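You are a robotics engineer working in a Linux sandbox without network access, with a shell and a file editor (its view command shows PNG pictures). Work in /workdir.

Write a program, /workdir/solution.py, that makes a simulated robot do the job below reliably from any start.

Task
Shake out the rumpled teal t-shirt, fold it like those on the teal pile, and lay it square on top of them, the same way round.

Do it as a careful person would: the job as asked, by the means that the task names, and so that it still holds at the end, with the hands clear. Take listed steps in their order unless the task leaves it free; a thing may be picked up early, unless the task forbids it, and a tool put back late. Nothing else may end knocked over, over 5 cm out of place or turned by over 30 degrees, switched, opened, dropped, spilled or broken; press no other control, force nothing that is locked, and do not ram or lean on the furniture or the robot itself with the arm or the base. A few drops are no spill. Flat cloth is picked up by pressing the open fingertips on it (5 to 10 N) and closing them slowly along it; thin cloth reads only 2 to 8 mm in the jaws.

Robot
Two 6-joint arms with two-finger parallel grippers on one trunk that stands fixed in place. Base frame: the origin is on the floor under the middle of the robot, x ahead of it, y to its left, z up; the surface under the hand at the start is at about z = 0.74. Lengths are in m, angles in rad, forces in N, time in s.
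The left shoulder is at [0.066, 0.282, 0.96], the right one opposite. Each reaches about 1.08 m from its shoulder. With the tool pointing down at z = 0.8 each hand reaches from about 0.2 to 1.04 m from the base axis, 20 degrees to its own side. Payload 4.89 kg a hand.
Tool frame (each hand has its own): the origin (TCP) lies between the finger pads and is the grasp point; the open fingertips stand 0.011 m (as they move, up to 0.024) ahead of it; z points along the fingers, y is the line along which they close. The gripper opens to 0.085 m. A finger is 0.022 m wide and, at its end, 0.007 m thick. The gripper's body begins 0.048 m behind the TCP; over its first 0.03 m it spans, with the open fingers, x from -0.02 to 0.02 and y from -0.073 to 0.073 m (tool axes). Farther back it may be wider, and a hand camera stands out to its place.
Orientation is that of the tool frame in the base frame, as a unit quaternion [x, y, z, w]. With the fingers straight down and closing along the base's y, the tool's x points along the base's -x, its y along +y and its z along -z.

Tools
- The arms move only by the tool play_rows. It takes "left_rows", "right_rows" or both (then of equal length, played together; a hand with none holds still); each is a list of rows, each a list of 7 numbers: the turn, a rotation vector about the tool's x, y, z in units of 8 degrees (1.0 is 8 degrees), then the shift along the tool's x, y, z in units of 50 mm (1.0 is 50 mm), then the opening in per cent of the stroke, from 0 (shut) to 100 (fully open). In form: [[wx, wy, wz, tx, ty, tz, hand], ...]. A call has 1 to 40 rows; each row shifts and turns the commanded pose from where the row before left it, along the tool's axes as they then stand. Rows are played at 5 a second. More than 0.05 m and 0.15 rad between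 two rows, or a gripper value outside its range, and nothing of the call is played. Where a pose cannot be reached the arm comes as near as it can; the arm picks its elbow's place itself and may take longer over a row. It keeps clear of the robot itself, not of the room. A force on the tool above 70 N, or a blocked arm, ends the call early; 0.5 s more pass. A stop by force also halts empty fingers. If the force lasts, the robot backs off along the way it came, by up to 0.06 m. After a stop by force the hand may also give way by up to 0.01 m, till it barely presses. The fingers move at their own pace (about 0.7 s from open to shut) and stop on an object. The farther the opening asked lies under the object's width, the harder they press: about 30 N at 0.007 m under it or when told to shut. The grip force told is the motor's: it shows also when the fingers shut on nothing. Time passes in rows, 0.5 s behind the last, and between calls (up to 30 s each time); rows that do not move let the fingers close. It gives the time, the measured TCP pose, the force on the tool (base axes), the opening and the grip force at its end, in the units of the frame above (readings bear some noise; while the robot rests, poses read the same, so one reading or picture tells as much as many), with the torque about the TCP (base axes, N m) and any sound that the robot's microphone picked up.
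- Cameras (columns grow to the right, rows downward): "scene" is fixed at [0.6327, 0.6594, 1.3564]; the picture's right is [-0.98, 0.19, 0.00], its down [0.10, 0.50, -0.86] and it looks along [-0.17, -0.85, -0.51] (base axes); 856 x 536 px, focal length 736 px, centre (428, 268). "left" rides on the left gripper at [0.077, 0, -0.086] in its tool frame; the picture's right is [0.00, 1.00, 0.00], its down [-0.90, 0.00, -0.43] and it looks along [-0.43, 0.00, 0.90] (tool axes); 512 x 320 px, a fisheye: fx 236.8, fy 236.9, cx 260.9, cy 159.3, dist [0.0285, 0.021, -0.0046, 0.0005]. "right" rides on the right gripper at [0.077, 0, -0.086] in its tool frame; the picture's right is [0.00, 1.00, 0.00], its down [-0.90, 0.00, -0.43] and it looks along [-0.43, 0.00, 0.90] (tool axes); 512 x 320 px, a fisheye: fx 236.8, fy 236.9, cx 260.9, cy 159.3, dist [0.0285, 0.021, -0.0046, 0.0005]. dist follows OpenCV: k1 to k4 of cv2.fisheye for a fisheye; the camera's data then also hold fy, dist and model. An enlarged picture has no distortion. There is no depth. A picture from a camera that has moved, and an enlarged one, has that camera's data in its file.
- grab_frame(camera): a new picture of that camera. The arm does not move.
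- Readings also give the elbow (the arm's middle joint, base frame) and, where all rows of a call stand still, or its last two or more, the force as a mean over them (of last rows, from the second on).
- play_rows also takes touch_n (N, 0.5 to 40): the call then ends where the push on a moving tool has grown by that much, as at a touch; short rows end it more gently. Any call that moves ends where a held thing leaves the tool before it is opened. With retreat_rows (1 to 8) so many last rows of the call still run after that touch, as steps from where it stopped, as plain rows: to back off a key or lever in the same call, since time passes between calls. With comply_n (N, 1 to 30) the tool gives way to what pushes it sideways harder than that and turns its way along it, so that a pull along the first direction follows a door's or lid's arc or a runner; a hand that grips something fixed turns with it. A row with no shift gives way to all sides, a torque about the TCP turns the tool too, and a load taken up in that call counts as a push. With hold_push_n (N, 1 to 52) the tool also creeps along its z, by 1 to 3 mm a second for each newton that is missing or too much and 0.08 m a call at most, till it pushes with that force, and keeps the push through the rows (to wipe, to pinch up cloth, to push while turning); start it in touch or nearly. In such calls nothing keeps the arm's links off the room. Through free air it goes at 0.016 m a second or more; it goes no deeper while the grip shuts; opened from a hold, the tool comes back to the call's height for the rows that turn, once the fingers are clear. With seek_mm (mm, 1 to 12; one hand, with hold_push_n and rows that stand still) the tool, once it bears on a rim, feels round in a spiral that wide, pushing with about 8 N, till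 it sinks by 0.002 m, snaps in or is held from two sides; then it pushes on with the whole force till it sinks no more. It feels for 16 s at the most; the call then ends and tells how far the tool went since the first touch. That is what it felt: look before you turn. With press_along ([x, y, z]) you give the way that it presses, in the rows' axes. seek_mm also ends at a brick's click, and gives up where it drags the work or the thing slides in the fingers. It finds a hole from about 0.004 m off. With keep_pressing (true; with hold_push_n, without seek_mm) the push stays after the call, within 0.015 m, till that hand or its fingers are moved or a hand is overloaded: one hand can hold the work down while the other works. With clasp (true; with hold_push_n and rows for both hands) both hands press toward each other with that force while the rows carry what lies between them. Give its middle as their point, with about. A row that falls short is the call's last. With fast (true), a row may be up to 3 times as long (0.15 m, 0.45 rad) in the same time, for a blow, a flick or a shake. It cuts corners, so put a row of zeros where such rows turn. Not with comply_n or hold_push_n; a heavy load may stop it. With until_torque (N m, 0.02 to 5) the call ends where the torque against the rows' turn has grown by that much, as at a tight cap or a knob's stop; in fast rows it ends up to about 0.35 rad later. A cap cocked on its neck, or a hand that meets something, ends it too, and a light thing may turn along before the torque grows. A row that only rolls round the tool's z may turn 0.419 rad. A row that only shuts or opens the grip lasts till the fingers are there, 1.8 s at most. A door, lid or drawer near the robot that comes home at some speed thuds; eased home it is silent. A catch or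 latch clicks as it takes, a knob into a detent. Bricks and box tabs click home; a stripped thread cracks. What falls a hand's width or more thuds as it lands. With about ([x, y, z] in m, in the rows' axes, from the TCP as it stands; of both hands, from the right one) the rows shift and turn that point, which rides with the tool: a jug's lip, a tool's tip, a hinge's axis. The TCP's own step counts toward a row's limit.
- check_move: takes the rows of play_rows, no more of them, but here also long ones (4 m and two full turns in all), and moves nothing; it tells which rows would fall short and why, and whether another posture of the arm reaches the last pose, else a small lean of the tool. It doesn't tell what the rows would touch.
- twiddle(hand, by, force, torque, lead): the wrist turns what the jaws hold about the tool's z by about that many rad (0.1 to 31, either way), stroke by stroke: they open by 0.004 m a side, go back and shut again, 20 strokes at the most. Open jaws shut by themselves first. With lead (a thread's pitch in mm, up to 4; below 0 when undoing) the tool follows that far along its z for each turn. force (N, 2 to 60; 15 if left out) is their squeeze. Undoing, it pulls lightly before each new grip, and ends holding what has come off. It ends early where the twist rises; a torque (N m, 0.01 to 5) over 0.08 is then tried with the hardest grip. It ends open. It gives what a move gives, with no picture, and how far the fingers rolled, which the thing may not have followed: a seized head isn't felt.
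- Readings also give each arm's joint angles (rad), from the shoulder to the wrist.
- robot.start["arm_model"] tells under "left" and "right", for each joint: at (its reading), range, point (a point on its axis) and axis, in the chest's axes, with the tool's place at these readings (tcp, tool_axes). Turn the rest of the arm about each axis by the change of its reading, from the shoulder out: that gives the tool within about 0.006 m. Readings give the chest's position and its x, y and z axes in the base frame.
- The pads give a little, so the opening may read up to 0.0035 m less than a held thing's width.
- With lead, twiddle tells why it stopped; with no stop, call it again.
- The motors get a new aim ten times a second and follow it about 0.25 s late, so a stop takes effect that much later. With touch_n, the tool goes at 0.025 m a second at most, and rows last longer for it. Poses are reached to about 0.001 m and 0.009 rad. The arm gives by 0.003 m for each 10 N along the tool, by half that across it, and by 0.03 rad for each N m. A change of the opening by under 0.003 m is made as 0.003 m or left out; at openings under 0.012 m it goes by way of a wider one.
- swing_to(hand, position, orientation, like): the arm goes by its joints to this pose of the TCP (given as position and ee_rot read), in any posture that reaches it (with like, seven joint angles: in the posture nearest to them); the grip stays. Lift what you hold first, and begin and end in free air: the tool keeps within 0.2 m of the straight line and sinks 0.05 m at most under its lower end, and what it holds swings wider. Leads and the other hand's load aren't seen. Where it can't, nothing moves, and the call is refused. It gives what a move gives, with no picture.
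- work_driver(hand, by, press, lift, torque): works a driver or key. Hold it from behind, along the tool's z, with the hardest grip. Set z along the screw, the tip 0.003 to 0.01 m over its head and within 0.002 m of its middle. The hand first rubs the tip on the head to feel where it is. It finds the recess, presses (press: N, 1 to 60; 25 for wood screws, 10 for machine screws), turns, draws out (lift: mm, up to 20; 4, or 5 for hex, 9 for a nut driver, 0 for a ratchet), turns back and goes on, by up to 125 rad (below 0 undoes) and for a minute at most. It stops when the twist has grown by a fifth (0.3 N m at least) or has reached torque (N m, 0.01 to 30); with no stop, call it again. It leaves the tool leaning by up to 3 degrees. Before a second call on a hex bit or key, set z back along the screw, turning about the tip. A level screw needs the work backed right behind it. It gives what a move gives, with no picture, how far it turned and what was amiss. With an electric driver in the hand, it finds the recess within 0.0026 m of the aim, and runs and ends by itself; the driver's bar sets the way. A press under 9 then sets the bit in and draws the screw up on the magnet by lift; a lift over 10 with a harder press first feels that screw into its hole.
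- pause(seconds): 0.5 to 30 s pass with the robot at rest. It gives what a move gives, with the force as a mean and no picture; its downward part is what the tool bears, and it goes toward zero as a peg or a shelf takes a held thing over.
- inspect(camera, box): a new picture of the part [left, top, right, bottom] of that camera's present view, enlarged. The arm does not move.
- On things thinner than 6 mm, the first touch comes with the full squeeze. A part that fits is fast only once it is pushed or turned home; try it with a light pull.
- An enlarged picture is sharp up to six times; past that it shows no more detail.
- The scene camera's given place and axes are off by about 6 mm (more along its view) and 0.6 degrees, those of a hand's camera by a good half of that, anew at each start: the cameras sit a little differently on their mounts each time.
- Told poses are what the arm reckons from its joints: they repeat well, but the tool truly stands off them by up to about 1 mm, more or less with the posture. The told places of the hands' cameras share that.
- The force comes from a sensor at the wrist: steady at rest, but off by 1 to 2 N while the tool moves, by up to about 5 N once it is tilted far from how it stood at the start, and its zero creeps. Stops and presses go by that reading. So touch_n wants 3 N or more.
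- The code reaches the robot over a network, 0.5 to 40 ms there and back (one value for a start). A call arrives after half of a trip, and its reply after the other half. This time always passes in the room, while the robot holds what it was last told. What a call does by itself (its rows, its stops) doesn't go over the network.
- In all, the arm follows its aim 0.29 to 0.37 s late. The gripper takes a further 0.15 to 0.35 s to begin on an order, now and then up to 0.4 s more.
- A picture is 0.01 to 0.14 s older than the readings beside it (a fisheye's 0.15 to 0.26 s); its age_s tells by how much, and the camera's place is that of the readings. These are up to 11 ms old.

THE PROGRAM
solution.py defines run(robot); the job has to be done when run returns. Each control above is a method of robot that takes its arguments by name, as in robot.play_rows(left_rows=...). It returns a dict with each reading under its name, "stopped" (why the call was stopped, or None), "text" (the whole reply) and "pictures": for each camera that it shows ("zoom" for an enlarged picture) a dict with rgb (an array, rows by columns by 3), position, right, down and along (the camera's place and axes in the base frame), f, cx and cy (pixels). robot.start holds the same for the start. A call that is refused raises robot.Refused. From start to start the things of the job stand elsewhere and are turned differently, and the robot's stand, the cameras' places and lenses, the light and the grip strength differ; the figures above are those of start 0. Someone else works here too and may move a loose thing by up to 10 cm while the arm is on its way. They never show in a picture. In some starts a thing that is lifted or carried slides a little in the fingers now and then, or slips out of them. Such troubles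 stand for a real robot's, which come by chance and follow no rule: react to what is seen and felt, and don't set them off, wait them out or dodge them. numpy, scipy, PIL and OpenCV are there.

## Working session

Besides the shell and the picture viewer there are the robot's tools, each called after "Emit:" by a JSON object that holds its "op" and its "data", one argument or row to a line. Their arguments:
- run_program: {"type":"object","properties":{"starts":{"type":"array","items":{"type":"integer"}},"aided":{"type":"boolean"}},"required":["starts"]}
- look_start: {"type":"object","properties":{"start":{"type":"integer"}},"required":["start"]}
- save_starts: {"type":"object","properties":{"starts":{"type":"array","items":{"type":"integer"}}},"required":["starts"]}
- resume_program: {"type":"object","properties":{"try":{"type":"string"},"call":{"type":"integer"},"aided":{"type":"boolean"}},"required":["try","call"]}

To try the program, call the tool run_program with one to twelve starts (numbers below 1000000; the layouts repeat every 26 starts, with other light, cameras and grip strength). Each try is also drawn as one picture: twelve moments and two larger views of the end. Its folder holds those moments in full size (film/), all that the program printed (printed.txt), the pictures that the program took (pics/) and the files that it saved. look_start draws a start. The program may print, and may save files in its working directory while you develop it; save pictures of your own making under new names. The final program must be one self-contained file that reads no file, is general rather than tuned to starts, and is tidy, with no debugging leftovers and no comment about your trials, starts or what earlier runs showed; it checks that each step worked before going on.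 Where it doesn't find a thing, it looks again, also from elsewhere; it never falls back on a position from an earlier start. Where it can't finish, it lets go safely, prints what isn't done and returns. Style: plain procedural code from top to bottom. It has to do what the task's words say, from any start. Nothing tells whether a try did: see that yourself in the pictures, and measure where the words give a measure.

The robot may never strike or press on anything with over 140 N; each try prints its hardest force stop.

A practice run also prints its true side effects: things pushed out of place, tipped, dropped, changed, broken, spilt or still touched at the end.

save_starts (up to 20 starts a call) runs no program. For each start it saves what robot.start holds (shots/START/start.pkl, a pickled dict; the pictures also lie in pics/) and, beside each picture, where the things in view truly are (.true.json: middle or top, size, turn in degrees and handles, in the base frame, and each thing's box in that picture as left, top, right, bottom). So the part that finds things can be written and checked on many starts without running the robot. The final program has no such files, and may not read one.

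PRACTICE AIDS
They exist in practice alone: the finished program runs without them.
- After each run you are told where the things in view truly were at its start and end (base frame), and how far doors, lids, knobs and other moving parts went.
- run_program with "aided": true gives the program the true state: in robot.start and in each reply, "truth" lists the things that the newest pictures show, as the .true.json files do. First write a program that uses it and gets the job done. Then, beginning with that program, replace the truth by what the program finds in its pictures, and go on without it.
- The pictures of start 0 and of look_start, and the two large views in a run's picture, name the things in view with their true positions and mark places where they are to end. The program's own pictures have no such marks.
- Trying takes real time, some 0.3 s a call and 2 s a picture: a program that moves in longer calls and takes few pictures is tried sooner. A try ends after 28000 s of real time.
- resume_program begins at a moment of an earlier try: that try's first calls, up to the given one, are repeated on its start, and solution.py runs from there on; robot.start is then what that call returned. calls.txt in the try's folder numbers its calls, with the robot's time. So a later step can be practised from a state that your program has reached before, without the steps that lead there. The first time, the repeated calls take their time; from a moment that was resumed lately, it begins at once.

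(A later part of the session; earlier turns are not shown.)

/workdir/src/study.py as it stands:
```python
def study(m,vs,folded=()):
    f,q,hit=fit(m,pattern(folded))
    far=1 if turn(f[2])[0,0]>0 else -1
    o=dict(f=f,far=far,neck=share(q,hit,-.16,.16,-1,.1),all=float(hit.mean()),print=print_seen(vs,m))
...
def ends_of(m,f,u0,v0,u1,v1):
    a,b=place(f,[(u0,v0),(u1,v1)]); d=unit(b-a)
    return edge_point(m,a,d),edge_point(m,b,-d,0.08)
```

```bash
cd /workdir; ls; ls src tmp runs; cat mk.sh; wc -l src/*.py
```

```text
mk.sh
pics
runs
shots
solution.py
src
start0
tmp
runs:
003_start6
004_start6
005_start10
005_start12
005_start14
005_start6
006_start1
006_start10
006_start13
006_start14
006_start17
006_start19
006_start20
006_start22
006_start25
006_start3
006_start6
006_start9
007_start13
007_start17
007_start22
007_start3
007_start6
007_start9
008_start0
008_start13
008_start17
008_start22
008_start3
008_start6
009_start0
009_start13
009_start17
009_start22
009_start3
009_start6
010_start13

src:
act.py
act_old.py
arm.py
e1.py
e2.py
e3.py
e4.py
e5.py
fit.py
lib0.py
see.py
study.py

tmp:
m1.png
m2.png
mock.py
mock5.py
mont.py
ov.py
pics.py
sheet.py
t1.py
t2.py
t3.py
t4.py
vis.py
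cd /workdir; cat src/lib0.py src/see.py src/fit.py src/arm.py src/act.py src/study.py src/$1.py > solution.py && python3 -c "import solution"
   94 src/act.py
   72 src/act_old.py
   53 src/arm.py
   20 src/e1.py
   11 src/e2.py
   19 src/e3.py
   88 src/e4.py
   63 src/e5.py
   46 src/fit.py
   63 src/lib0.py
   85 src/see.py
    9 src/study.py
  623 total
```

```bash
cd /workdir; cat src/lib0.py src/see.py
```

```text
import time, pickle
import numpy as np, cv2
from scipy.spatial.transform import Rotation as Rot
from scipy.spatial import cKDTree
from scipy.ndimage import gaussian_filter1d
HANDS=('left','right'); SIDE={'left':1,'right':-1}; OTHER={'left':'right','right':'left'}
S={}; W={}
def say(*a):
    with open('log.txt','a') as f: print(*a,file=f)
def dump(name,**d):
    pickle.dump(dict(d,r={k:v for k,v in S['r'].items() if k not in('pictures','arm_model')},T=S.get('T'),W=dict(W)),open(f"{S['n']:03d}_{name}.pkl",'wb'))
def log(r,label):
    S['n']=S.get('n',0)+1
    o=f"{S['n']:3d} {label} t={r['clock']} R{time.time()-S['t0']:.0f}"+(f" STOP {r['stopped'][:90]}" if r['stopped'] else '')
    for h in HANDS: o+=f" | {h[0]} {np.round(r[h+'_position'],3).tolist()} F{r[h+'_wrist_force']} w{r[h+'_width']} g{r[h+'_grasp_force']}"
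    say(o)
    for t in (r.get('truth') or []):
        if 'neck' in t: S['T']=t; say('      T',t['own_corners'],t['neck'],t['lies_open'])
    known=('clock','left_','right_','chest','left joints','right joints','stopped in')
    for l in r['text'].split('\n'):
        if not l.startswith(known): say('      >',l[:300])
def begin(robot):
    S['t0']=time.time(); S['robot']=robot; S['r']=robot.start; S['n']=-1
    S['grip']={h:(100 if robot.start[h+'_width']>0.02 else 0) for h in HANDS}
    log(robot.start,'start')
def pose(h):
    return np.array(S['r'][h+'_position']),Rot.from_quat(S['r'][h+'_ee_rot'])
def aim(az=0,tilt=0,yaw=0):
    a=np.radians(az)
    return Rot.from_rotvec(np.radians(tilt)*np.array([np.sin(a),-np.cos(a),0]))*Rot.from_euler('z',yaw,degrees=True)*Rot.from_quat([0,1,0,0])
def stretch(h,p,R):
    z=R.apply([0,0,1]); w=np.array(p)-0.242*z-[0.06,0.42*SIDE[h],0.96]
    r=np.hypot(w[0],w[1]); phi=np.arctan2(w[1],w[0])+SIDE[h]*np.arcsin(min(1,0.134/r))
    n=np.array([-np.sin(phi),np.cos(phi),0]); a=np.cross(z,n); s=np.linalg.norm(a); w=w-0.1*a/s
    return float(np.hypot(w[0]*np.cos(phi)+w[1]*np.sin(phi),w[2])),float(s)
def move(label,*legs,**kw):
    cur={h:pose(h) for h in HANDS}; used=[h for h in HANDS if any(h in l for l in legs)]
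    rows={h:[] for h in used}; k=2.9 if kw.get('fast') else 0.97
    for leg in legs:
        n=leg.get('n',1); tg={}
        for h in used:
            p,R,g=leg.get(h,(None,None,None))
            tg[h]=(cur[h][0] if p is None else np.array(p,float),cur[h][1] if R is None else R,S['grip'][h] if g is None else g)
            n=max(n,int(np.ceil(np.linalg.norm(tg[h][0]-cur[h][0])/min(leg.get('step',1),0.05*k))),int(np.ceil((cur[h][1].inv()*tg[h][1]).magnitude()/(0.15*k))))
        for h in used:
            (p0,R0),(p,R,g)=cur[h],tg[h]; rv=(R0.inv()*R).as_rotvec(); g0=S['grip'][h]
            for i in range(n):
                Ri=R0*Rot.from_rotvec(rv*i/n)
                gi=g0+(g-g0)*(i+1)/n if leg.get('ramp') else g
                rows[h].append([float(a) for a in (*(rv/n/np.radians(8)),*(Ri.inv().apply((p-p0)/n)/0.05),gi)])
            cur[h]=(p,R); S['grip'][h]=g
    for i in range(0,len(rows[used[0]]),40):
        r=S['r']=S['robot'].play_rows(**{h+'_rows':rows[h][i:i+40] for h in used},**kw); log(r,label+f"[{len(rows[used[0]][i:i+40])}]")
        if r['stopped']: break
    return r
def snap(cam):
    r=S['robot'].grab_frame(camera=cam); S['n']+=1
    for t in (r.get('truth') or []):
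        if 'neck' in t: S['T']=t
    return r['pictures'][cam]
def wait(s):
    S['r']=S['robot'].pause(seconds=s); log(S['r'],'pause')
def ext(w): return 0.024-(0.057-np.sqrt(0.057**2-(w/2-0.006)**2))
TOP=0.74; RES=0.0025; X0,X1,Y0,Y1=0.0,1.3,-1.1,0.95
GX,GY=np.meshgrid(np.arange(X0,X1,RES),np.arange(Y0,Y1,RES),indexing='ij')
def project(pic,P):
    d=np.asarray(P,np.float32)-np.float32(pic['position'])
    x,y,z=(d@np.float32(pic[k]) for k in ('right','down','along'))
    if pic.get('model')=='fisheye':
        r=np.hypot(x,y)+1e-9; t=np.arctan2(r,z); k=np.float32(pic['dist']); q=t*t
        s=t*(1+q*(k[0]+q*(k[1]+q*(k[2]+q*k[3]))))/r
        s=np.where(t<1.12,s,1e4)
    else:
        s=1/np.maximum(z,1e-4)
    return np.float32(pic['cx']+pic['f']*s*x),np.float32(pic['cy']+pic.get('fy',pic['f'])*s*y)
def own_fingers(pic,h):
    p,R=pose(h); w=S['r'][h+'_width']/2; m=np.zeros(pic['rgb'].shape[:2],np.uint8)
    boxes=[((-.024,.024),(-.078,.078),(-.085,-.043))]
    for s in (-1,1):
        boxes+=[((-.014,.014),(s*(w-.003),s*(w+.012)),(-.03,ext(2*w)+.003)),((-.018,.018),(s*(w-.006),s*(w+.03)),(-.05,ext(2*w)-.034))]
    for b in boxes:
        g=np.stack(np.meshgrid(*[np.linspace(*a,4) for a in b]),-1).reshape(-1,3)
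        uv=np.stack(project(pic,p+R.apply(g)),-1); uv=uv[np.abs(uv).max(1)<5000]
        if len(uv)>2: cv2.fillConvexPoly(m,cv2.convexHull(np.int32(uv)),1)
    return m
def top_view(pic,h,z=TOP+0.004):
    u,v=project(pic,np.stack([GX,GY,np.full_like(GX,z)],-1))
    free=1-own_fingers(pic,h); free[[0,-1]]=0; free[:,[0,-1]]=0
    return cv2.remap(pic['rgb'],u,v,cv2.INTER_LINEAR),cv2.remap(free,u,v,cv2.INTER_NEAREST)>0
def cell(xy): return int(round((xy[0]-X0)/RES)),int(round((xy[1]-Y0)/RES))
def spot(ij): return np.asarray(ij,float)*RES+[X0,Y0]
def unit(v): return np.asarray(v,float)/(np.linalg.norm(v)+1e-12)
def disc(r): return cv2.getStructuringElement(cv2.MORPH_ELLIPSE,(2*int(round(r/RES))+1,)*2)
def classify(img,ok):
    f=cv2.blur(img,(3,3)).astype(np.float32)+3
    zone=ok&(GX>0.5)&(GX<0.85)&(np.abs(GY-W.get('mid',0))<0.45)
    v=f[zone] if zone.sum()>500 else f[ok]
    b=v.min(1); white=np.median(v[b>=np.percentile(b,80)],0)
    r,g,b=np.moveaxis(f/white,-1,0)
    green=(g-r)/(g+r)
    teal=ok&(green>0.11)&(b<1.12*g)
    bare=ok&~teal&(r+g+b>1.3)
    return teal,bare,np.stack([r,g,b],-1)
def views(hands=HANDS):
    out=[]; pics={}
    for h in hands:
        pics[h]=snap(h); img,ok=top_view(pics[h],h); out.append((*classify(img,ok),ok))
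    dump('look',pics=pics)
    return out
def blobs(m,least):
    m=cv2.morphologyEx(np.uint8(m),cv2.MORPH_OPEN,np.ones((3,3),np.uint8))
    cs,_=cv2.findContours(cv2.morphologyEx(m,cv2.MORPH_CLOSE,disc(0.005)),cv2.RETR_EXTERNAL,cv2.CHAIN_APPROX_NONE)
    return [cv2.drawContours(np.zeros_like(m),[c],0,1,-1) for c in sorted(cs,key=cv2.contourArea,reverse=True) if cv2.contourArea(c)*RES**2>least]
def merged(vs):
    return np.any([v[0] for v in vs],0)&~np.any([v[1] for v in vs],0)
def outline(m):
    return spot(max(cv2.findContours(m,cv2.RETR_EXTERNAL,cv2.CHAIN_APPROX_NONE)[0],key=len)[:,0,::-1])
def step_at(profile,lo,hi):
    p=np.nan_to_num(np.convolve(profile,[1,1,1,1,0,-1,-1,-1,-1],'same'))
    return lo+int(np.argmax(p[lo:hi]))
def survey(vs):
    parts=blobs(merged(vs),0.015)
    printed=np.any([v[3]&(v[2][...,0]>1.35*v[2][...,2])&(v[2][...,0]>0.6) for v in vs],0)
    pile=max(parts,key=lambda m:(printed&(m>0)).sum())
    o=outline(pile); lo,hi=o.min(0),o.max(0)
    W['pile']=(lo,hi)
    rgb=np.ma.mean(np.ma.array([v[2] for v in vs],mask=[np.repeat((~v[3]|v[0])[...,None],3,-1) for v in vs]),0)
    (i0,j0),(i1,j1)=cell(lo),cell((hi[0],hi[1]+0.7))
    W['near']=spot((step_at(np.ma.median(rgb[:,j0:j1,1],1).filled(np.nan),max(5,i0-56),i0),0))[0]
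    W['left']=spot((0,step_at(-np.ma.median(rgb[i0:i1,:,2],0).filled(np.nan),j1-40,min(j1+160,GX.shape[1]-5))))[1]
    W['right']=hi[1]; W['mid']=(W['left']+W['right'])/2; W['far']=W['near']+0.7
def orange(v): return v[3]&(v[2][...,0]>1.3*v[2][...,2])&(v[2][...,0]>0.55)
def averaged(vs):
    yes,no=(cv2.GaussianBlur(np.sum([v[k] for v in vs],0,dtype=np.float32),(0,0),1.6) for k in (0,1))
    return yes>no+0.05
def shirt_mask(vs):
    lo,hi=W['pile']
    zone=(GX>W['near']-0.06)&(GX<W['far']+0.02)&(GY<W['left']+0.2)&(GY>lo[1])
    zone&=~((GX>lo[0]-0.02)&(GX<hi[0]+0.03)&(GY<hi[1]+0.012))
    printed=np.any([orange(v) for v in vs],0)&(GY<W['left']-0.02)&(GX>W['near']+0.02)
    parts=blobs((averaged(vs)|printed)&zone,0.003)
    return parts[0] if parts else None
def edge_point(m,p,d,reach=0.06):
    for t in np.arange(-reach,reach,RES/2):
        if m[cell(p+t*d)]: return p+t*d
def inward(m,p,r=0.05):
    q=spot(np.argwhere(m)); q=q[np.linalg.norm(q-p,axis=1)<r]
    return unit(q.mean(0)-p)
```

```bash
cd /workdir; cat src/fit.py src/arm.py
```

```text
LONG=0.675; BODY=0.228; HALF=0.143; DEEP=0.372
HORN,SHOULDER,CUFF_TOP,CUFF_LOW,ARMPIT,HEM=(0.075,0),(0.212,0.062),(0.365,0.161),(0.282,0.286),(BODY,0.26),(BODY,LONG)
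def pattern(folded=()):
    halves=[]
    for s in (1,-1):
        side=[(HALF,0.031),(HALF,LONG)] if s in folded else [SHOULDER,CUFF_TOP,CUFF_LOW,ARMPIT,HEM]
        halves.append(np.array([(0.02,0.02),(0.05,0.012),HORN]+side)*[s,1])
    return np.vstack([halves[0],halves[1][::-1]])
def resample(poly,step):
    poly=np.vstack([poly,poly[:1]]); s=np.r_[0,np.cumsum(np.linalg.norm(np.diff(poly,axis=0),axis=1))]
    t=np.arange(0,s[-1]-step/2,step); p=np.stack([np.interp(t,s,poly[:,k]) for k in (0,1)],1)
    d=np.roll(p,-1,0)-np.roll(p,1,0)
    if np.sum(p[:,0]*d[:,1]-p[:,1]*d[:,0])<0: d=-d
    return p,np.stack([d[:,1],-d[:,0]],1)/np.linalg.norm(d,axis=1)[:,None]
def turn(a): return np.array([[np.cos(a),-np.sin(a)],[np.sin(a),np.cos(a)]])
def place(f,uv): return np.asarray(uv,float)@turn(f[2]).T+f[:2]
def local(f,xy): return (np.asarray(xy,float)-f[:2])@turn(f[2])
def rim(m):
    p,n=resample(gaussian_filter1d(outline(m),2,axis=0,mode='wrap'),0.005)
    keep=p[:,0]>W['near']+0.008
    return p[keep]+0.5*RES*n[keep],n[keep]
def fit(m,shape):
    p,n=rim(m); q,k=resample(shape,0.01); tree=cKDTree(np.c_[p,0.02*n])
    weight=np.where((q[:,1]<0.1)&(np.abs(q[:,0])<0.16),2.0,1.0)
    ps,ns=p[::2],n[::2]; guesses=[]
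    for a in np.radians(np.arange(0,360,4)):
        i,j=np.nonzero(k@turn(a).T@ns.T>0.93)
        c=np.int32((ps[j]-(q[i]-[0,0.3])@turn(a).T+[0.5,1.6])/0.012)
        votes=cv2.GaussianBlur(np.bincount(c[:,0]*270+c[:,1],weight[i],200*270).reshape(200,270),(3,3),0)
        b=np.unravel_index(votes.argmax(),votes.shape)
        guesses.append((votes[b],np.r_[(np.array(b)+0.5)*0.012-[0.5,1.6]-turn(a)@[0,0.3],a]))
    best=None
    for _,f in sorted(guesses,key=lambda g:-g[0])[:14]:
        for reach in (0.025,0.02,0.014,0.01,0.01):
            w=place(f,q); d,j=tree.query(np.c_[w,0.02*k@turn(f[2]).T]); g=weight*np.exp(-(d/reach)**2)
            r=w-w.mean(0); A=np.c_[n[j],r[:,0]*n[j,1]-r[:,1]*n[j,0]]
            e=np.linalg.solve(A.T@(A*g[:,None])+np.diag([0.1,0.1,0.01]),A.T@(g*((p[j]-w)*n[j]).sum(1)))
            f=np.r_[turn(e[2])@(f[:2]-w.mean(0))+w.mean(0)+e[:2],f[2]+e[2]]
        d,_=tree.query(np.c_[place(f,q),0.02*k@turn(f[2]).T]); hit=np.exp(-(d/0.014)**2)
        if best is None or weight@hit>best[0]: best=(weight@hit,f,hit)
    return best[1],q,best[2]
def share(q,hit,u0,u1,v0,v1):
    k=(q[:,0]>min(u0,u1))&(q[:,0]<max(u0,u1))&(q[:,1]>v0)&(q[:,1]<v1)
    return float(hit[k].mean())
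def print_seen(vs,m):
    return max(float((v[3]&(m>0)&(v[2][...,0]>1.3*v[2][...,2])&(v[2][...,0]>0.55)).sum()) for v in vs)*RES**2
def at(xy,z): return np.array([xy[0],xy[1],z])
def bearing(h,xy): return np.degrees(np.arctan2(xy[1]-0.42*SIDE[h],xy[0]-0.06))
def radius(h,p): return np.hypot(p[0]-0.06,p[1]-0.42*SIDE[h])
def joints(h,p,R):
    base=np.array([0.06,0.42*SIDE[h],0.96]); z=R.apply([0,0,1]); wrist=p-0.242*z; w=wrist-base
    phi=np.arctan2(w[1],w[0])+SIDE[h]*np.arcsin(min(1,0.134/np.hypot(w[0],w[1])))
    n=np.array([-np.sin(phi),np.cos(phi),0]); a=np.cross(z,n); lean=np.linalg.norm(a); out=0.134*SIDE[h]*n
    inner=wrist-0.1*a/lean; line=inner+out-base; d=np.linalg.norm(line)
    along=np.clip((d*d+0.425**2-0.392**2)/(2*d),0,0.425)
    elbow=base+(along*line+np.sqrt(0.425**2-along**2)*np.cross(line,n))/d
    return np.array([p,wrist,inner,inner+out,elbow,elbow-out,base-out]),d,lean
def fits(h,p,R,most=0.80):
    _,d,lean=joints(h,p,R)
    body=p+R.apply([[0,0,-0.06],[0,0,-0.3],[0.04,0,-0.086]])
    low=p+R.apply([[0.11,0.025,-0.065],[0.11,-0.025,-0.065],[0,0.07,-0.05],[0,-0.07,-0.05],[-0.08,0,-0.13]])
    return 0.2<d<most and lean>0.35 and body[:,0].max()<W.get('far',9)-0.135 and low[:,2].min()>TOP+0.008
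def skeleton(h,p,R):
    j=joints(h,p,R)[0]; t=np.linspace(0,1,7)[:,None,None]
    return np.vstack([(j[:-1]+t*(j[1:]-j[:-1])).reshape(-1,3),p+R.apply([0.065,0,-0.086])])
def gap(a,b): return float(np.sqrt(((a[:,None]-b)**2).sum(-1).min()))
def choose(points,options,room=0.16):
    good={h:[(c,R,skeleton(h,points[h],R)) for c,R in options[h][:30]] for h in points}
    if not all(good.values()): return None
    if len(good)==1: return {h:good[h][0][1] for h in good}
    a,b=min(((a,b) for a in good['left'] for b in good['right']),key=lambda k:k[0][0]+k[1][0]+2000*max(0,room-gap(k[0][2],k[1][2])))
    return {'left':a[1],'right':b[1]} if gap(a[2],b[2])>0.125 else None
def ranked(tries,test,most=30):
    out=[]
    for cost,R in sorted(tries,key=lambda t:t[0]):
        R=aim(*R)
        if test(R): out.append((cost,R))
        if len(out)==most: break
    return out
def pinch_options(h,xy,d,like=None,lean=0,floor=TOP):
    b=bearing(h,xy) if like is None else like; y0=(np.degrees(np.arctan2(d[1],d[0]))-b)%180-90+b
    tries=[(1.5*abs(e)+0.8*abs(t-lean*np.cos(np.radians(y0+e+f+90*SIDE[h])))+0.1*abs(y0+e+f-b),(y0+e+f,t,y0+e+f)) for e in range(-60,61,10) for t in range(-40,36,5) for f in (-180,0,180) if abs(y0+e+f-b)<115]
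    return ranked(tries,lambda R:fits(h,at(xy,floor+0.02),R) and fits(h,at(xy,floor+0.08),R,0.812))
def air_options(h,p,yaw,like,most=0.80):
    tries=[]
    for az in range(-180,180,15):
        for t in range(0 if az==0 else 10,101,10):
            z=np.r_[np.sin(np.radians(t))*np.array([np.cos(np.radians(az)),np.sin(np.radians(az))]),-np.cos(np.radians(t))]
            tries.append((np.degrees(np.arccos(np.clip(z@like,-1,1))),(az,t,yaw)))
    return ranked(tries,lambda R:fits(h,p,R,most))
def pointing(az,tilt): return aim(az,tilt).apply([0,0,1])
def reach_to(points,yaws,likes,**kw):
    R=choose(points,{h:air_options(h,p,yaws[h],likes[h]) for h,p in points.items()})
    if R is None: say('out of reach',points); return None
    return dict({h:(p,R[h],0) for h,p in points.items()},**kw)
def yaw_of(R):
    z=R.apply([0,0,1]); axis=np.cross(z,[0,0,-1]); n=np.linalg.norm(axis)
    y=(Rot.from_rotvec(axis/(n+1e-12)*np.arctan2(n,-z[2]))*R).apply([0,1,0])
    return np.degrees(np.arctan2(-y[0],y[1]))
```

```bash
cd /workdir; cat src/act.py src/study.py
```

```text
def air_pose(h,p,yaw=0,least=0):
    b=bearing(h,p)
    for t in list(range(least,101,5))+list(range(-5,-41,-5)):
        R=aim(b,t,yaw)
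        if fits(h,p,R,0.79): return R
def pitch_for(points,like,yaw=0):
    low=min(p[2] for p in points.values())-TOP
    for t in sorted(range(-35,int(min(101,36+600*max(0,low-0.04))),5),key=lambda t:abs(t-like)):
        if all(fits(h,p,aim(0,t,yaw)) for h,p in points.items()): return t
def held(h): return S['r'][h+'_width']>0.0012 and S['grip'][h]==0
def tip_at(xy,z,R,wide=0):
    a=R.apply([0,0,1]); return at(xy,z+0.007*np.hypot(a[0],a[1]))-a*ext(0.085*wide/100)
def pinch_poses(spots,floor=TOP,yaws={},lean=0):
    points={h:at(p+0.015*d,floor+0.02) for h,(p,d) in spots.items()}
    return choose(points,{h:pinch_options(h,points[h],spots[h][1],yaws.get(h),lean,floor) for h in spots})
def pinch(spots,bite=0.035,margin=0.015,floor=TOP,**kw):
    R=pinch_poses(spots,floor,**kw)
    if R is None: say('no pose'); return None
    way={h:R[h].apply([0,1,0])[:2]*np.sign(R[h].apply([0,1,0])[:2]@spots[h][1]) for h in R}
    first={h:p+d*(bite-margin)/2 for h,(p,d) in spots.items()}
    wide=(bite+margin)/0.085*100; slide=0.4*(bite+margin)
    say('pinch',{h:(np.round(spots[h][0],3),np.round(R[h].as_euler('ZYX',degrees=True))) for h in R})
    def leg(order,lift,now,**kw):
        return dict({h:(tip_at(first[h]+way[h]*slide*(1-now),floor+lift,R[h],wide*now),R[h],wide*order) for h in R},**kw)
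    move('above',leg(1,0.07,1),fast=True)
    move('pinch',leg(1,0.012,1,n=2),leg(1,0.0005,1,n=2),leg(0.75,0.0002,1),leg(0.5,0.0005,0.9),leg(0.25,0.0005,0.7),leg(0,0.0005,0.45),leg(0,0.001,0.15),leg(0,0.001,0))
    if all(held(h) for h in R): return {h:first[h]+way[h]*slide for h in R}
def look_pose(h,y=None,x=None):
    p=np.array([x or min(W['near']+0.2,0.6),W['mid']+0.22*SIDE[h] if y is None else y,1.32])
    for t in range(-10,40,2):
        R=aim(0,t); c=p+R.apply([0.077,0,-0.086])
        if fits(h,p,R) and c[0]+(c[2]-TOP)*np.tan(np.radians(t-11))>W['near']-0.09: break
    return p,R,100
def look():
    move('look',{h:look_pose(h) for h in HANDS},fast=True)
    vs=views()
    return shirt_mask(vs),vs
def let_go(outward,wipe=0.05,wide=50):
    def leg(out,up,g,**kw): return dict({h:(pose(h)[0]+at(d*out,up),None,g) for h,d in outward.items()},**kw)
    move('open',leg(0,0,wide/2),leg(0.004,0,wide),leg(0.014,0,wide),leg(0.024,0,wide),leg(wipe+0.02,0,wide,n=2),leg(wipe+0.02,0.08,100,n=2))
def hang_and_trail(h,drop=False):
    o=OTHER[h]; s=SIDE[h]; x=max(W['near']+0.17,0.5); y=W['mid']-0.2*s
    while air_pose(h,np.array((x,y,1.58)),least=60) is None: y+=0.02*s
    top=np.array([x,y,1.58]); R=air_pose(h,top,yaw=bearing(h,(x,y)),least=60); p=pose(h)[0]
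    away=np.array([0.45,W['mid']-0.55*s,1.15])
    if drop:
        move('lift',{h:(at(p,1.12),None,0)},{o:(None,None,100),h:(at(p,1.2),None,0),'n':3},fast=True)
    move('hang',{h:(at(pose(h)[0],max(1.0,pose(h)[0][2])),None,0),o:(away,aim(),100)},{h:(top,R,0)},
         *[{h:(top+[0,0,d],None,0)} for d in (-0.12,-0.12,0,0,0)],fast=True)
    end=np.array([x,y+0.58*s,1.03]); b=bearing(h,end)
    move('trail',{h:(end,aim(b-20*s,40,b),0),o:(away,aim(),100),'step':0.085},{o:look_pose(o,y-0.1*s)},fast=True)
    while True:
        m=shirt_mask(views([o])); c=outline(m); end=pose(h)[0]
        tip=c[np.argmin(c[:,1]*s)]; run=np.linalg.norm(tip-end[:2])
        if run>0.36 or end[2]<0.9: break
        move('lower',{h:(end+[0,0.13*s,-0.14],None,0)})
    size=run+0.65*(end[2]-TOP); say('tip',tip,'run',run,'size',size)
    return tip,inward(m,tip),size
def abreast(span,x,z,y=None): return {h:np.array([x,(W['mid'] if y is None else y)+SIDE[h]*span/2,z]) for h in HANDS}
def both(points,like,**kw):
    t=pitch_for(points,like)
    return dict({h:(p,aim(0,t),0) for h,p in points.items()},**kw)
def farthest(span,z): return next(x for x in np.arange(W['far']-0.08,0.3,-0.01) if pitch_for(abreast(span,x,z),0) is not None)
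def nearest(span,least): return next(x for x in np.arange(least,1,0.01) if all(fits(h,p,aim(0,-20)) for h,p in abreast(span,x,TOP+0.035).items()))
def shake(span,x,z):
    t=pitch_for(abreast(span,x,z),40)
    return [both(abreast(span,x-dx,z),t) for dx in (0.12,0.12,0,0,0.12,0.12,0,0)]
def lay_away(span,drop):
    x0=max(W['near']+0.02,0.36); z=TOP+drop+0.05
    x1=min(x0+drop+0.06,W['far']-0.14,0.98)
    move('raise',{h:(at(pose(h)[0],max(pose(h)[0][2],0.95)),None,0) for h in HANDS},both(abreast(span,x0+0.2,z),40),*shake(span,x0+0.2,z),both(abreast(span,x0,z),30,n=4),fast=True)
    move('lay',both(abreast(span,x1-0.05,TOP+0.08),20,step=0.07),both(abreast(span,x1,TOP+0.033),20,n=2),fast=True)
    let_go({h:np.array([0,SIDE[h]]) for h in HANDS})
def tighten(most):
    r=move('tighten',{h:(pose(h)[0]+[0,SIDE[h]*most/2,0],None,0) for h in HANDS}|{'step':0.004},touch_n=4)
    wait(0.5)
    return float(pose('left')[0][1]-pose('right')[0][1])
def lay_toward(span,drop,least,shaken):
    z=TOP+drop+0.05; x0=farthest(span,z)
    move('raise',{h:(pose(h)[0]+[0,0,0.08],None,0) for h in HANDS},both(abreast(span,x0,z),50,step=0.09),fast=True)
    wait(0.5)
    was=span; span=tighten(max(0.03,0.62-span))-0.004; x0=min(x0,farthest(span,z)); x1=nearest(span,max(least,x0-drop-0.12))
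    if shaken: move('shake',*shake(span,x0,z),both(abreast(span,x0,z),50,n=2),fast=True)
    snap('scene')
    say('toward',x0,x1,drop,'span',was,span)
    low=max(0.07,drop-(x0-x1))
    mid=both(abreast(span,(x0+x1)/2+0.02,TOP+(drop+low)/2+0.01),40,step=0.06)
    move('lay',mid,both(abreast(span,x1+0.03,TOP+low),25,step=0.06),both(abreast(span,x1,TOP+0.033),25,n=2),fast=True)
    snap('scene')
    let_go({h:np.array([0,SIDE[h]]) for h in HANDS})
def pinch_pair(a,b,**kw):
    l,r=(a,b) if a[1]>b[1] else (b,a); d=unit(l-r)
    got=pinch({'left':(l,-d),'right':(r,d)},**kw)
    return got and float(np.linalg.norm(got['left']-got['right']))
def study(m,vs,folded=()):
    f,q,hit=fit(m,pattern(folded))
    far=1 if turn(f[2])[0,0]>0 else -1
    o=dict(f=f,far=far,neck=share(q,hit,-.16,.16,-1,.1),all=float(hit.mean()),print=print_seen(vs,m))
    for s in (1,-1): o[s]=dict(shoulder=share(q,hit,s*.08,s*.22,-1,.08),sleeve=share(q,hit,s*.14,s*.4,.07,.29),seam=share(q,hit,s*.14,s*.25,.3,.65),hem=share(q,hit,s*.02,s*.22,.65,1))
    say('study',str({k:({a:round(b,2) for a,b in v.items()} if isinstance(v,dict) else np.round(v,4).tolist()) for k,v in o.items()})); return o
def ends_of(m,f,u0,v0,u1,v1):
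    a,b=place(f,[(u0,v0),(u1,v1)]); d=unit(b-a)
    return edge_point(m,a,d),edge_point(m,b,-d,0.08)
```

```bash
cd /workdir; cat src/e4.py; echo ------------; cat src/e5.py
```

```text
def study(m,vs,folded=()):
    f,q,hit=fit(m,pattern(folded))
    far=1 if turn(f[2])[0,0]>0 else -1
    o=dict(f=f,far=far,neck=share(q,hit,-.16,.16,-1,.1),all=float(hit.mean()),print=print_seen(vs,m))
    for s in (1,-1): o[s]=dict(shoulder=share(q,hit,s*.08,s*.22,-1,.08),sleeve=share(q,hit,s*.14,s*.4,.07,.29),seam=share(q,hit,s*.14,s*.25,.3,.65),hem=share(q,hit,s*.02,s*.22,.65,1))
    say('study',str({k:({a:round(b,2) for a,b in v.items()} if isinstance(v,dict) else np.round(v,4).tolist()) for k,v in o.items()})); return o
def ends_of(m,f,u0,v0,u1,v1):
    a,b=place(f,[(u0,v0),(u1,v1)]); d=unit(b-a)
    return edge_point(m,a,d),edge_point(m,b,-d,0.08)
def run(robot):
    begin(robot)
    move('survey',{h:([0.5,0.25*SIDE[h],1.3],aim(0,-10),100) for h in HANDS},fast=True)
    vs=views(); survey(vs); W['near']=max(W['near'],W['pile'][0][0]-0.07); W['far']=W['near']+0.7; say(W)
    m=shirt_mask(vs); c=outline(blobs(merged(vs)&(m>0),0.003)[0]); mid=spot(np.argwhere(m).mean(0))
    k=np.argmax(np.linalg.norm(c-mid,axis=1)-0.3*(c[:,0]-mid[0])); h='left' if c[k,1]>W['mid']-0.05 else 'right'
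    if not pinch({h:(c[k],inward(m,c[k]))},bite=0.05,margin=0.01): return
    for i in range(4):
        tip,d,size=hang_and_trail(h,i>0); h=OTHER[h]
        if not pinch({h:(tip,d)}): say('missed'); return
        if size>0.66: break
    lay_away(min(size-0.05,0.74),0.48)
    for i in range(5):
        m,vs=look()
        if m is None: return
        o=study(m,vs); f=o['f']; s=o['far']
        level=abs(np.cos(f[2]))>0.9
        if level and o['print']>0.0015 and o['neck']>0.6 and o[s]['seam']>0.5 and o[s]['hem']>0.3: break
        s=max((1,-1),key=lambda s:o[s]['seam']+0.3*o[s]['shoulder']+0.3*level*(s==o['far']))
        c=outline(m); corner=place(f,(s*BODY,LONG)); near=c[np.linalg.norm(c-corner,axis=1)<0.16]
        if not len(near): say('no corner'); return
        b=near[np.argmax(near@turn(f[2])@[s*0.6,0.8])]
        b=b+0.025*inward(m,b); a=place(f,(s*0.19,0.052)); d=unit(b-a)
        a,b=edge_point(m,a,d,0.1),edge_point(m,b,-d)
        if a is None or b is None: say('no ends'); return
        span=pinch_pair(a,b)
        if not span: say('missed'); return
        lay_toward(span,0.57,W['near']+0.05,True)
    else: return
    span=pinch_pair(*ends_of(m,f,s*0.153,0.035,s*0.153,LONG))
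    if not span: return
    lay_toward(span,0.52,W['near']+0.03,False)
    m,vs=look(); o=study(m,vs,(-1,)); o2=study(m,vs,(1,))
    if o2['all']>o['all']: o=o2
    f=o['f']; s=o['far']
    a,b=ends_of(m,f,s*0.33,0.14,s*0.205,LONG)
    if a is None or b is None: say('no sleeve'); return
    l,r=(a,b) if a[1]>b[1] else (b,a); d=np.array([0,1.0])
    got=pinch({'left':(l,-d),'right':(r,d)})
    if not got: return
    def over(k,like,**kw):
        o={}
        for h,p in got.items():
            u,v=local(f,p); arm=abs(u)-HALF
            o[h]=at(place(f,(s*(HALF+arm-k*(2*arm-0.015)),v)),TOP+0.036+(1-abs(2*k-1))*arm*0.8)
        return both(o,like,**kw)
    move('fold',over(0.25,10,n=3),over(0.5,20,n=3),over(0.75,30,n=3),over(1,35,n=3))
    snap('scene')
    let_go({h:np.array([0,SIDE[h]]) for h in HANDS})
    m,vs=look(); o=study(m,vs,(1,-1)); f=o['f']
    if np.linalg.norm(place(f,(0,0))-place(o2['f'],(0,0)))>0.3: say('flipped')
    down=turn(f[2])[:,1]; e=edge_point(m,place(f,(0,LONG)),-down); h='left' if W['mid']>0.05 else 'right'
    got=pinch({h:(e,-down)})
    if not got: return
    p=got[h]; line=place(f,(0,DEEP)); arm=(p-line)@down
    def hem(k,z):
        q=at(p-down*k*(2*arm-0.01),TOP+z); return {h:(q,air_pose(h,q,yaw=np.degrees(np.arctan2(down[1],down[0]))%180-90),0),'step':0.035}
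    move('hem',hem(0.45,0.2),hem(0.6,0.2),hem(1,0.045))
    snap('scene')
    let_go({h:-down},wipe=0.01)
    m,vs=look()
    e=edge_point(m,place(f,(0,DEEP)),-down)
    got=pinch({'right':(e,-down)},bite=0.04)
    if not got: return
    lo,hi=W['pile']; y=(lo[1]+hi[1])/2; yaw=90*np.sign(-down[1]); h='right'
    def carry(x,z,like,**kw):
        p=np.array([x,y,z]); return dict({h:(p,aim(0,pitch_for({h:p},like,yaw),yaw),0)},**kw)
    p=at(got[h]-down*0.1,1.2)
    move('hang',{h:(p,air_pose(h,p),0),'step':0.04,'left':([0.45,W['mid']+0.6,1.25],aim(),100)})
    snap('scene')
    x0=W['near']+0.48; x1=W['near']+0.064+0.03
    move('carry',carry(x0,1.2,50,step=0.04))
    snap('scene')
    move('lay',carry((x0+x1)/2,0.99,45,step=0.035),carry(x1+0.03,0.84,40,step=0.035),carry(x1,0.81,40,n=2))
    snap('scene')
    R=pose(h)[1]; p=pose(h)[0]
    move('open',{h:(None,None,40),'n':4},{h:(p-R.apply([0,0,0.08]),None,40),'n':3})
    move('look',{h:look_pose(h,y)},fast=True)
    views(['right']); snap('scene')
------------
def far_fold():
    vs=views(); m=shirt_mask(vs)
    o=max((study(m,vs,(s,)) for s in (1,-1)),key=lambda o:o['all']); f=o['f']; s=o['far']
    across,down=s*turn(f[2])[:,0],turn(f[2])[:,1]
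    cuff=edge_point(m,place(f,(s*0.33,0.14)),down); v=local(f,edge_point(m,place(f,(s*0.18,LONG)),-down))[1]
    hem=edge_point(m,place(f,(s*BODY,v-0.016)),-across)
    a,b=('left','right') if cuff[1]>hem[1] else ('right','left')
    got=pinch({a:(cuff,down),b:(hem,-across)},bite=0.03,yaws={b:90*SIDE[b]})
    yaws={h:yaw_of(pose(h)[1]) for h in HANDS}
    def over(k,**kw):
        o={}
        for h,p in got.items():
            u,v=local(f,p); arm=abs(u)-HALF
            o[h]=at(place(f,(s*(HALF+arm-k*(2*arm-0.006)),v)),TOP+0.034+(1-abs(2*k-1))*arm*0.85)
        return reach_to(o,yaws,**kw)
    move('fold',over(0.25,n=3),over(0.5,n=3),over(0.75,n=3),over(1,n=3))
    snap('scene')
    let_go({a:-across,b:-across},wipe=0.035,wide=30)
    return f
def hem_fold(f):
    m,vs=look(); across,down=turn(f[2]).T
    v=local(f,edge_point(m,place(f,(0,LONG)),-down))[1]
    sides=[edge_point(m,place(f,(s*HALF,v-0.04)),-s*across)-s*across*0.025 for s in (1,-1)]
    ends=sorted((edge_point(m,p+0.04*down,-down) for p in sides),key=lambda p:p[0])
    near=min(HANDS,key=lambda h:max(radius(k,p-t*down) for k,p in zip((h,OTHER[h]),ends) for t in (0,0.58)))
    got=pinch({near:(ends[0],-down),OTHER[near]:(ends[1],-down)},bite=0.03,yaws={h:0 for h in HANDS})
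    yaws={h:yaw_of(pose(h)[1]) for h in HANDS}
    def over(k,z,**kw):
        return reach_to({h:at(p-down*k*(2*(local(f,p)[1]-DEEP)),TOP+z) for h,p in got.items()},yaws,15,step=0.04,**kw)
    move('hem',over(0.15,0.12),over(0.45,0.2),over(0.65,0.19),over(1,0.045))
    snap('scene')
    let_go({h:-down for h in HANDS},wipe=0.035,wide=30)
def flip(f,shift):
    m,vs=look(); across,down=turn(f[2]).T
    v=local(f,edge_point(m,place(f,(0,DEEP)),-down))[1]
    ends=sorted((edge_point(m,place(f,(s*HALF,v-0.016)),-s*across) for s in (1,-1)),key=lambda p:p[0])
    way=np.sign(-down[1]); near='right' if way>0 else 'left'; d=unit(ends[1]-ends[0])
    got=pinch({near:(ends[0],d),OTHER[near]:(ends[1],-d)},bite=0.03,yaws={h:-90*way for h in HANDS})
    span=np.linalg.norm(got['left']-got['right'])+0.006; c=(got['left']+got['right'])/2; a0=np.arctan2(*(got['left']-got['right'])[::-1])
    yaw0={h:yaw_of(pose(h)[1]) for h in HANDS}
    def bar(c,z,a,least,**kw):
        return reach_to({h:at(c+SIDE[h]*span/2*np.array([np.cos(a),np.sin(a)]),z) for h in HANDS},{h:yaw0[h]+np.degrees(a-a0) for h in HANDS},least,**kw)
    lo,hi=W['pile']; y=(lo[1]+hi[1])/2+shift; x=lo[0]+0.025; top=TOP+0.45; up=c-down*0.2; start=np.array([x+0.40,y]); a1=np.pi/2
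    move('flip',bar(c-down*0.03,TOP+0.15,a0,15,step=0.06),bar(up,top,a0,30,step=0.07),*[bar(up+(start-up)*k,top,a0+(a1-a0)*k,40,step=0.09) for k in (0.33,0.67,1)],fast=True)
    snap('scene')
    move('lay',bar(start-[0.19,0],TOP+0.25,a1,35,step=0.05),bar(np.array([x+0.04,y]),TOP+0.11,a1,25,step=0.05),bar(np.array([x,y]),TOP+0.075,a1,20,n=2),fast=True)
    snap('scene')
    let_go({h:np.array([0,SIDE[h]]) for h in HANDS},wipe=0.03)
    return x,y
def run(robot):
    begin(robot)
    W.update({'pile':(np.array([0.3625,-0.7425]),np.array([0.715,-0.445])),'near':0.2975,'left':0.4075,'right':-0.445,'mid':-0.019,'far':0.9975})
    f=far_fold()
    hem_fold(f)
    x,y=flip(f,0.2)
    h='right'
    move('look',{h:look_pose(h,y),'left':look_pose('left')},fast=True); views(); snap('scene')
    got=pinch({h:(np.array([x+0.15,y-0.143]),np.array([0,1.0]))},bite=0.04,margin=0.02,floor=TOP+0.039)
    p=pose(h)[0]
    move('slide',{h:(p+[0,-0.02,0.015],None,0),'step':0.015},{h:(p+[0,-0.21,0.015],None,0),'step':0.025},{h:(p+[0,-0.22,0.008],None,0)})
    snap('scene')
    let_go({h:np.array([0,-1.0])},wipe=0.02)
    move('look',{h:look_pose(h,y-0.2)},fast=True); views([h]); snap('scene')
```

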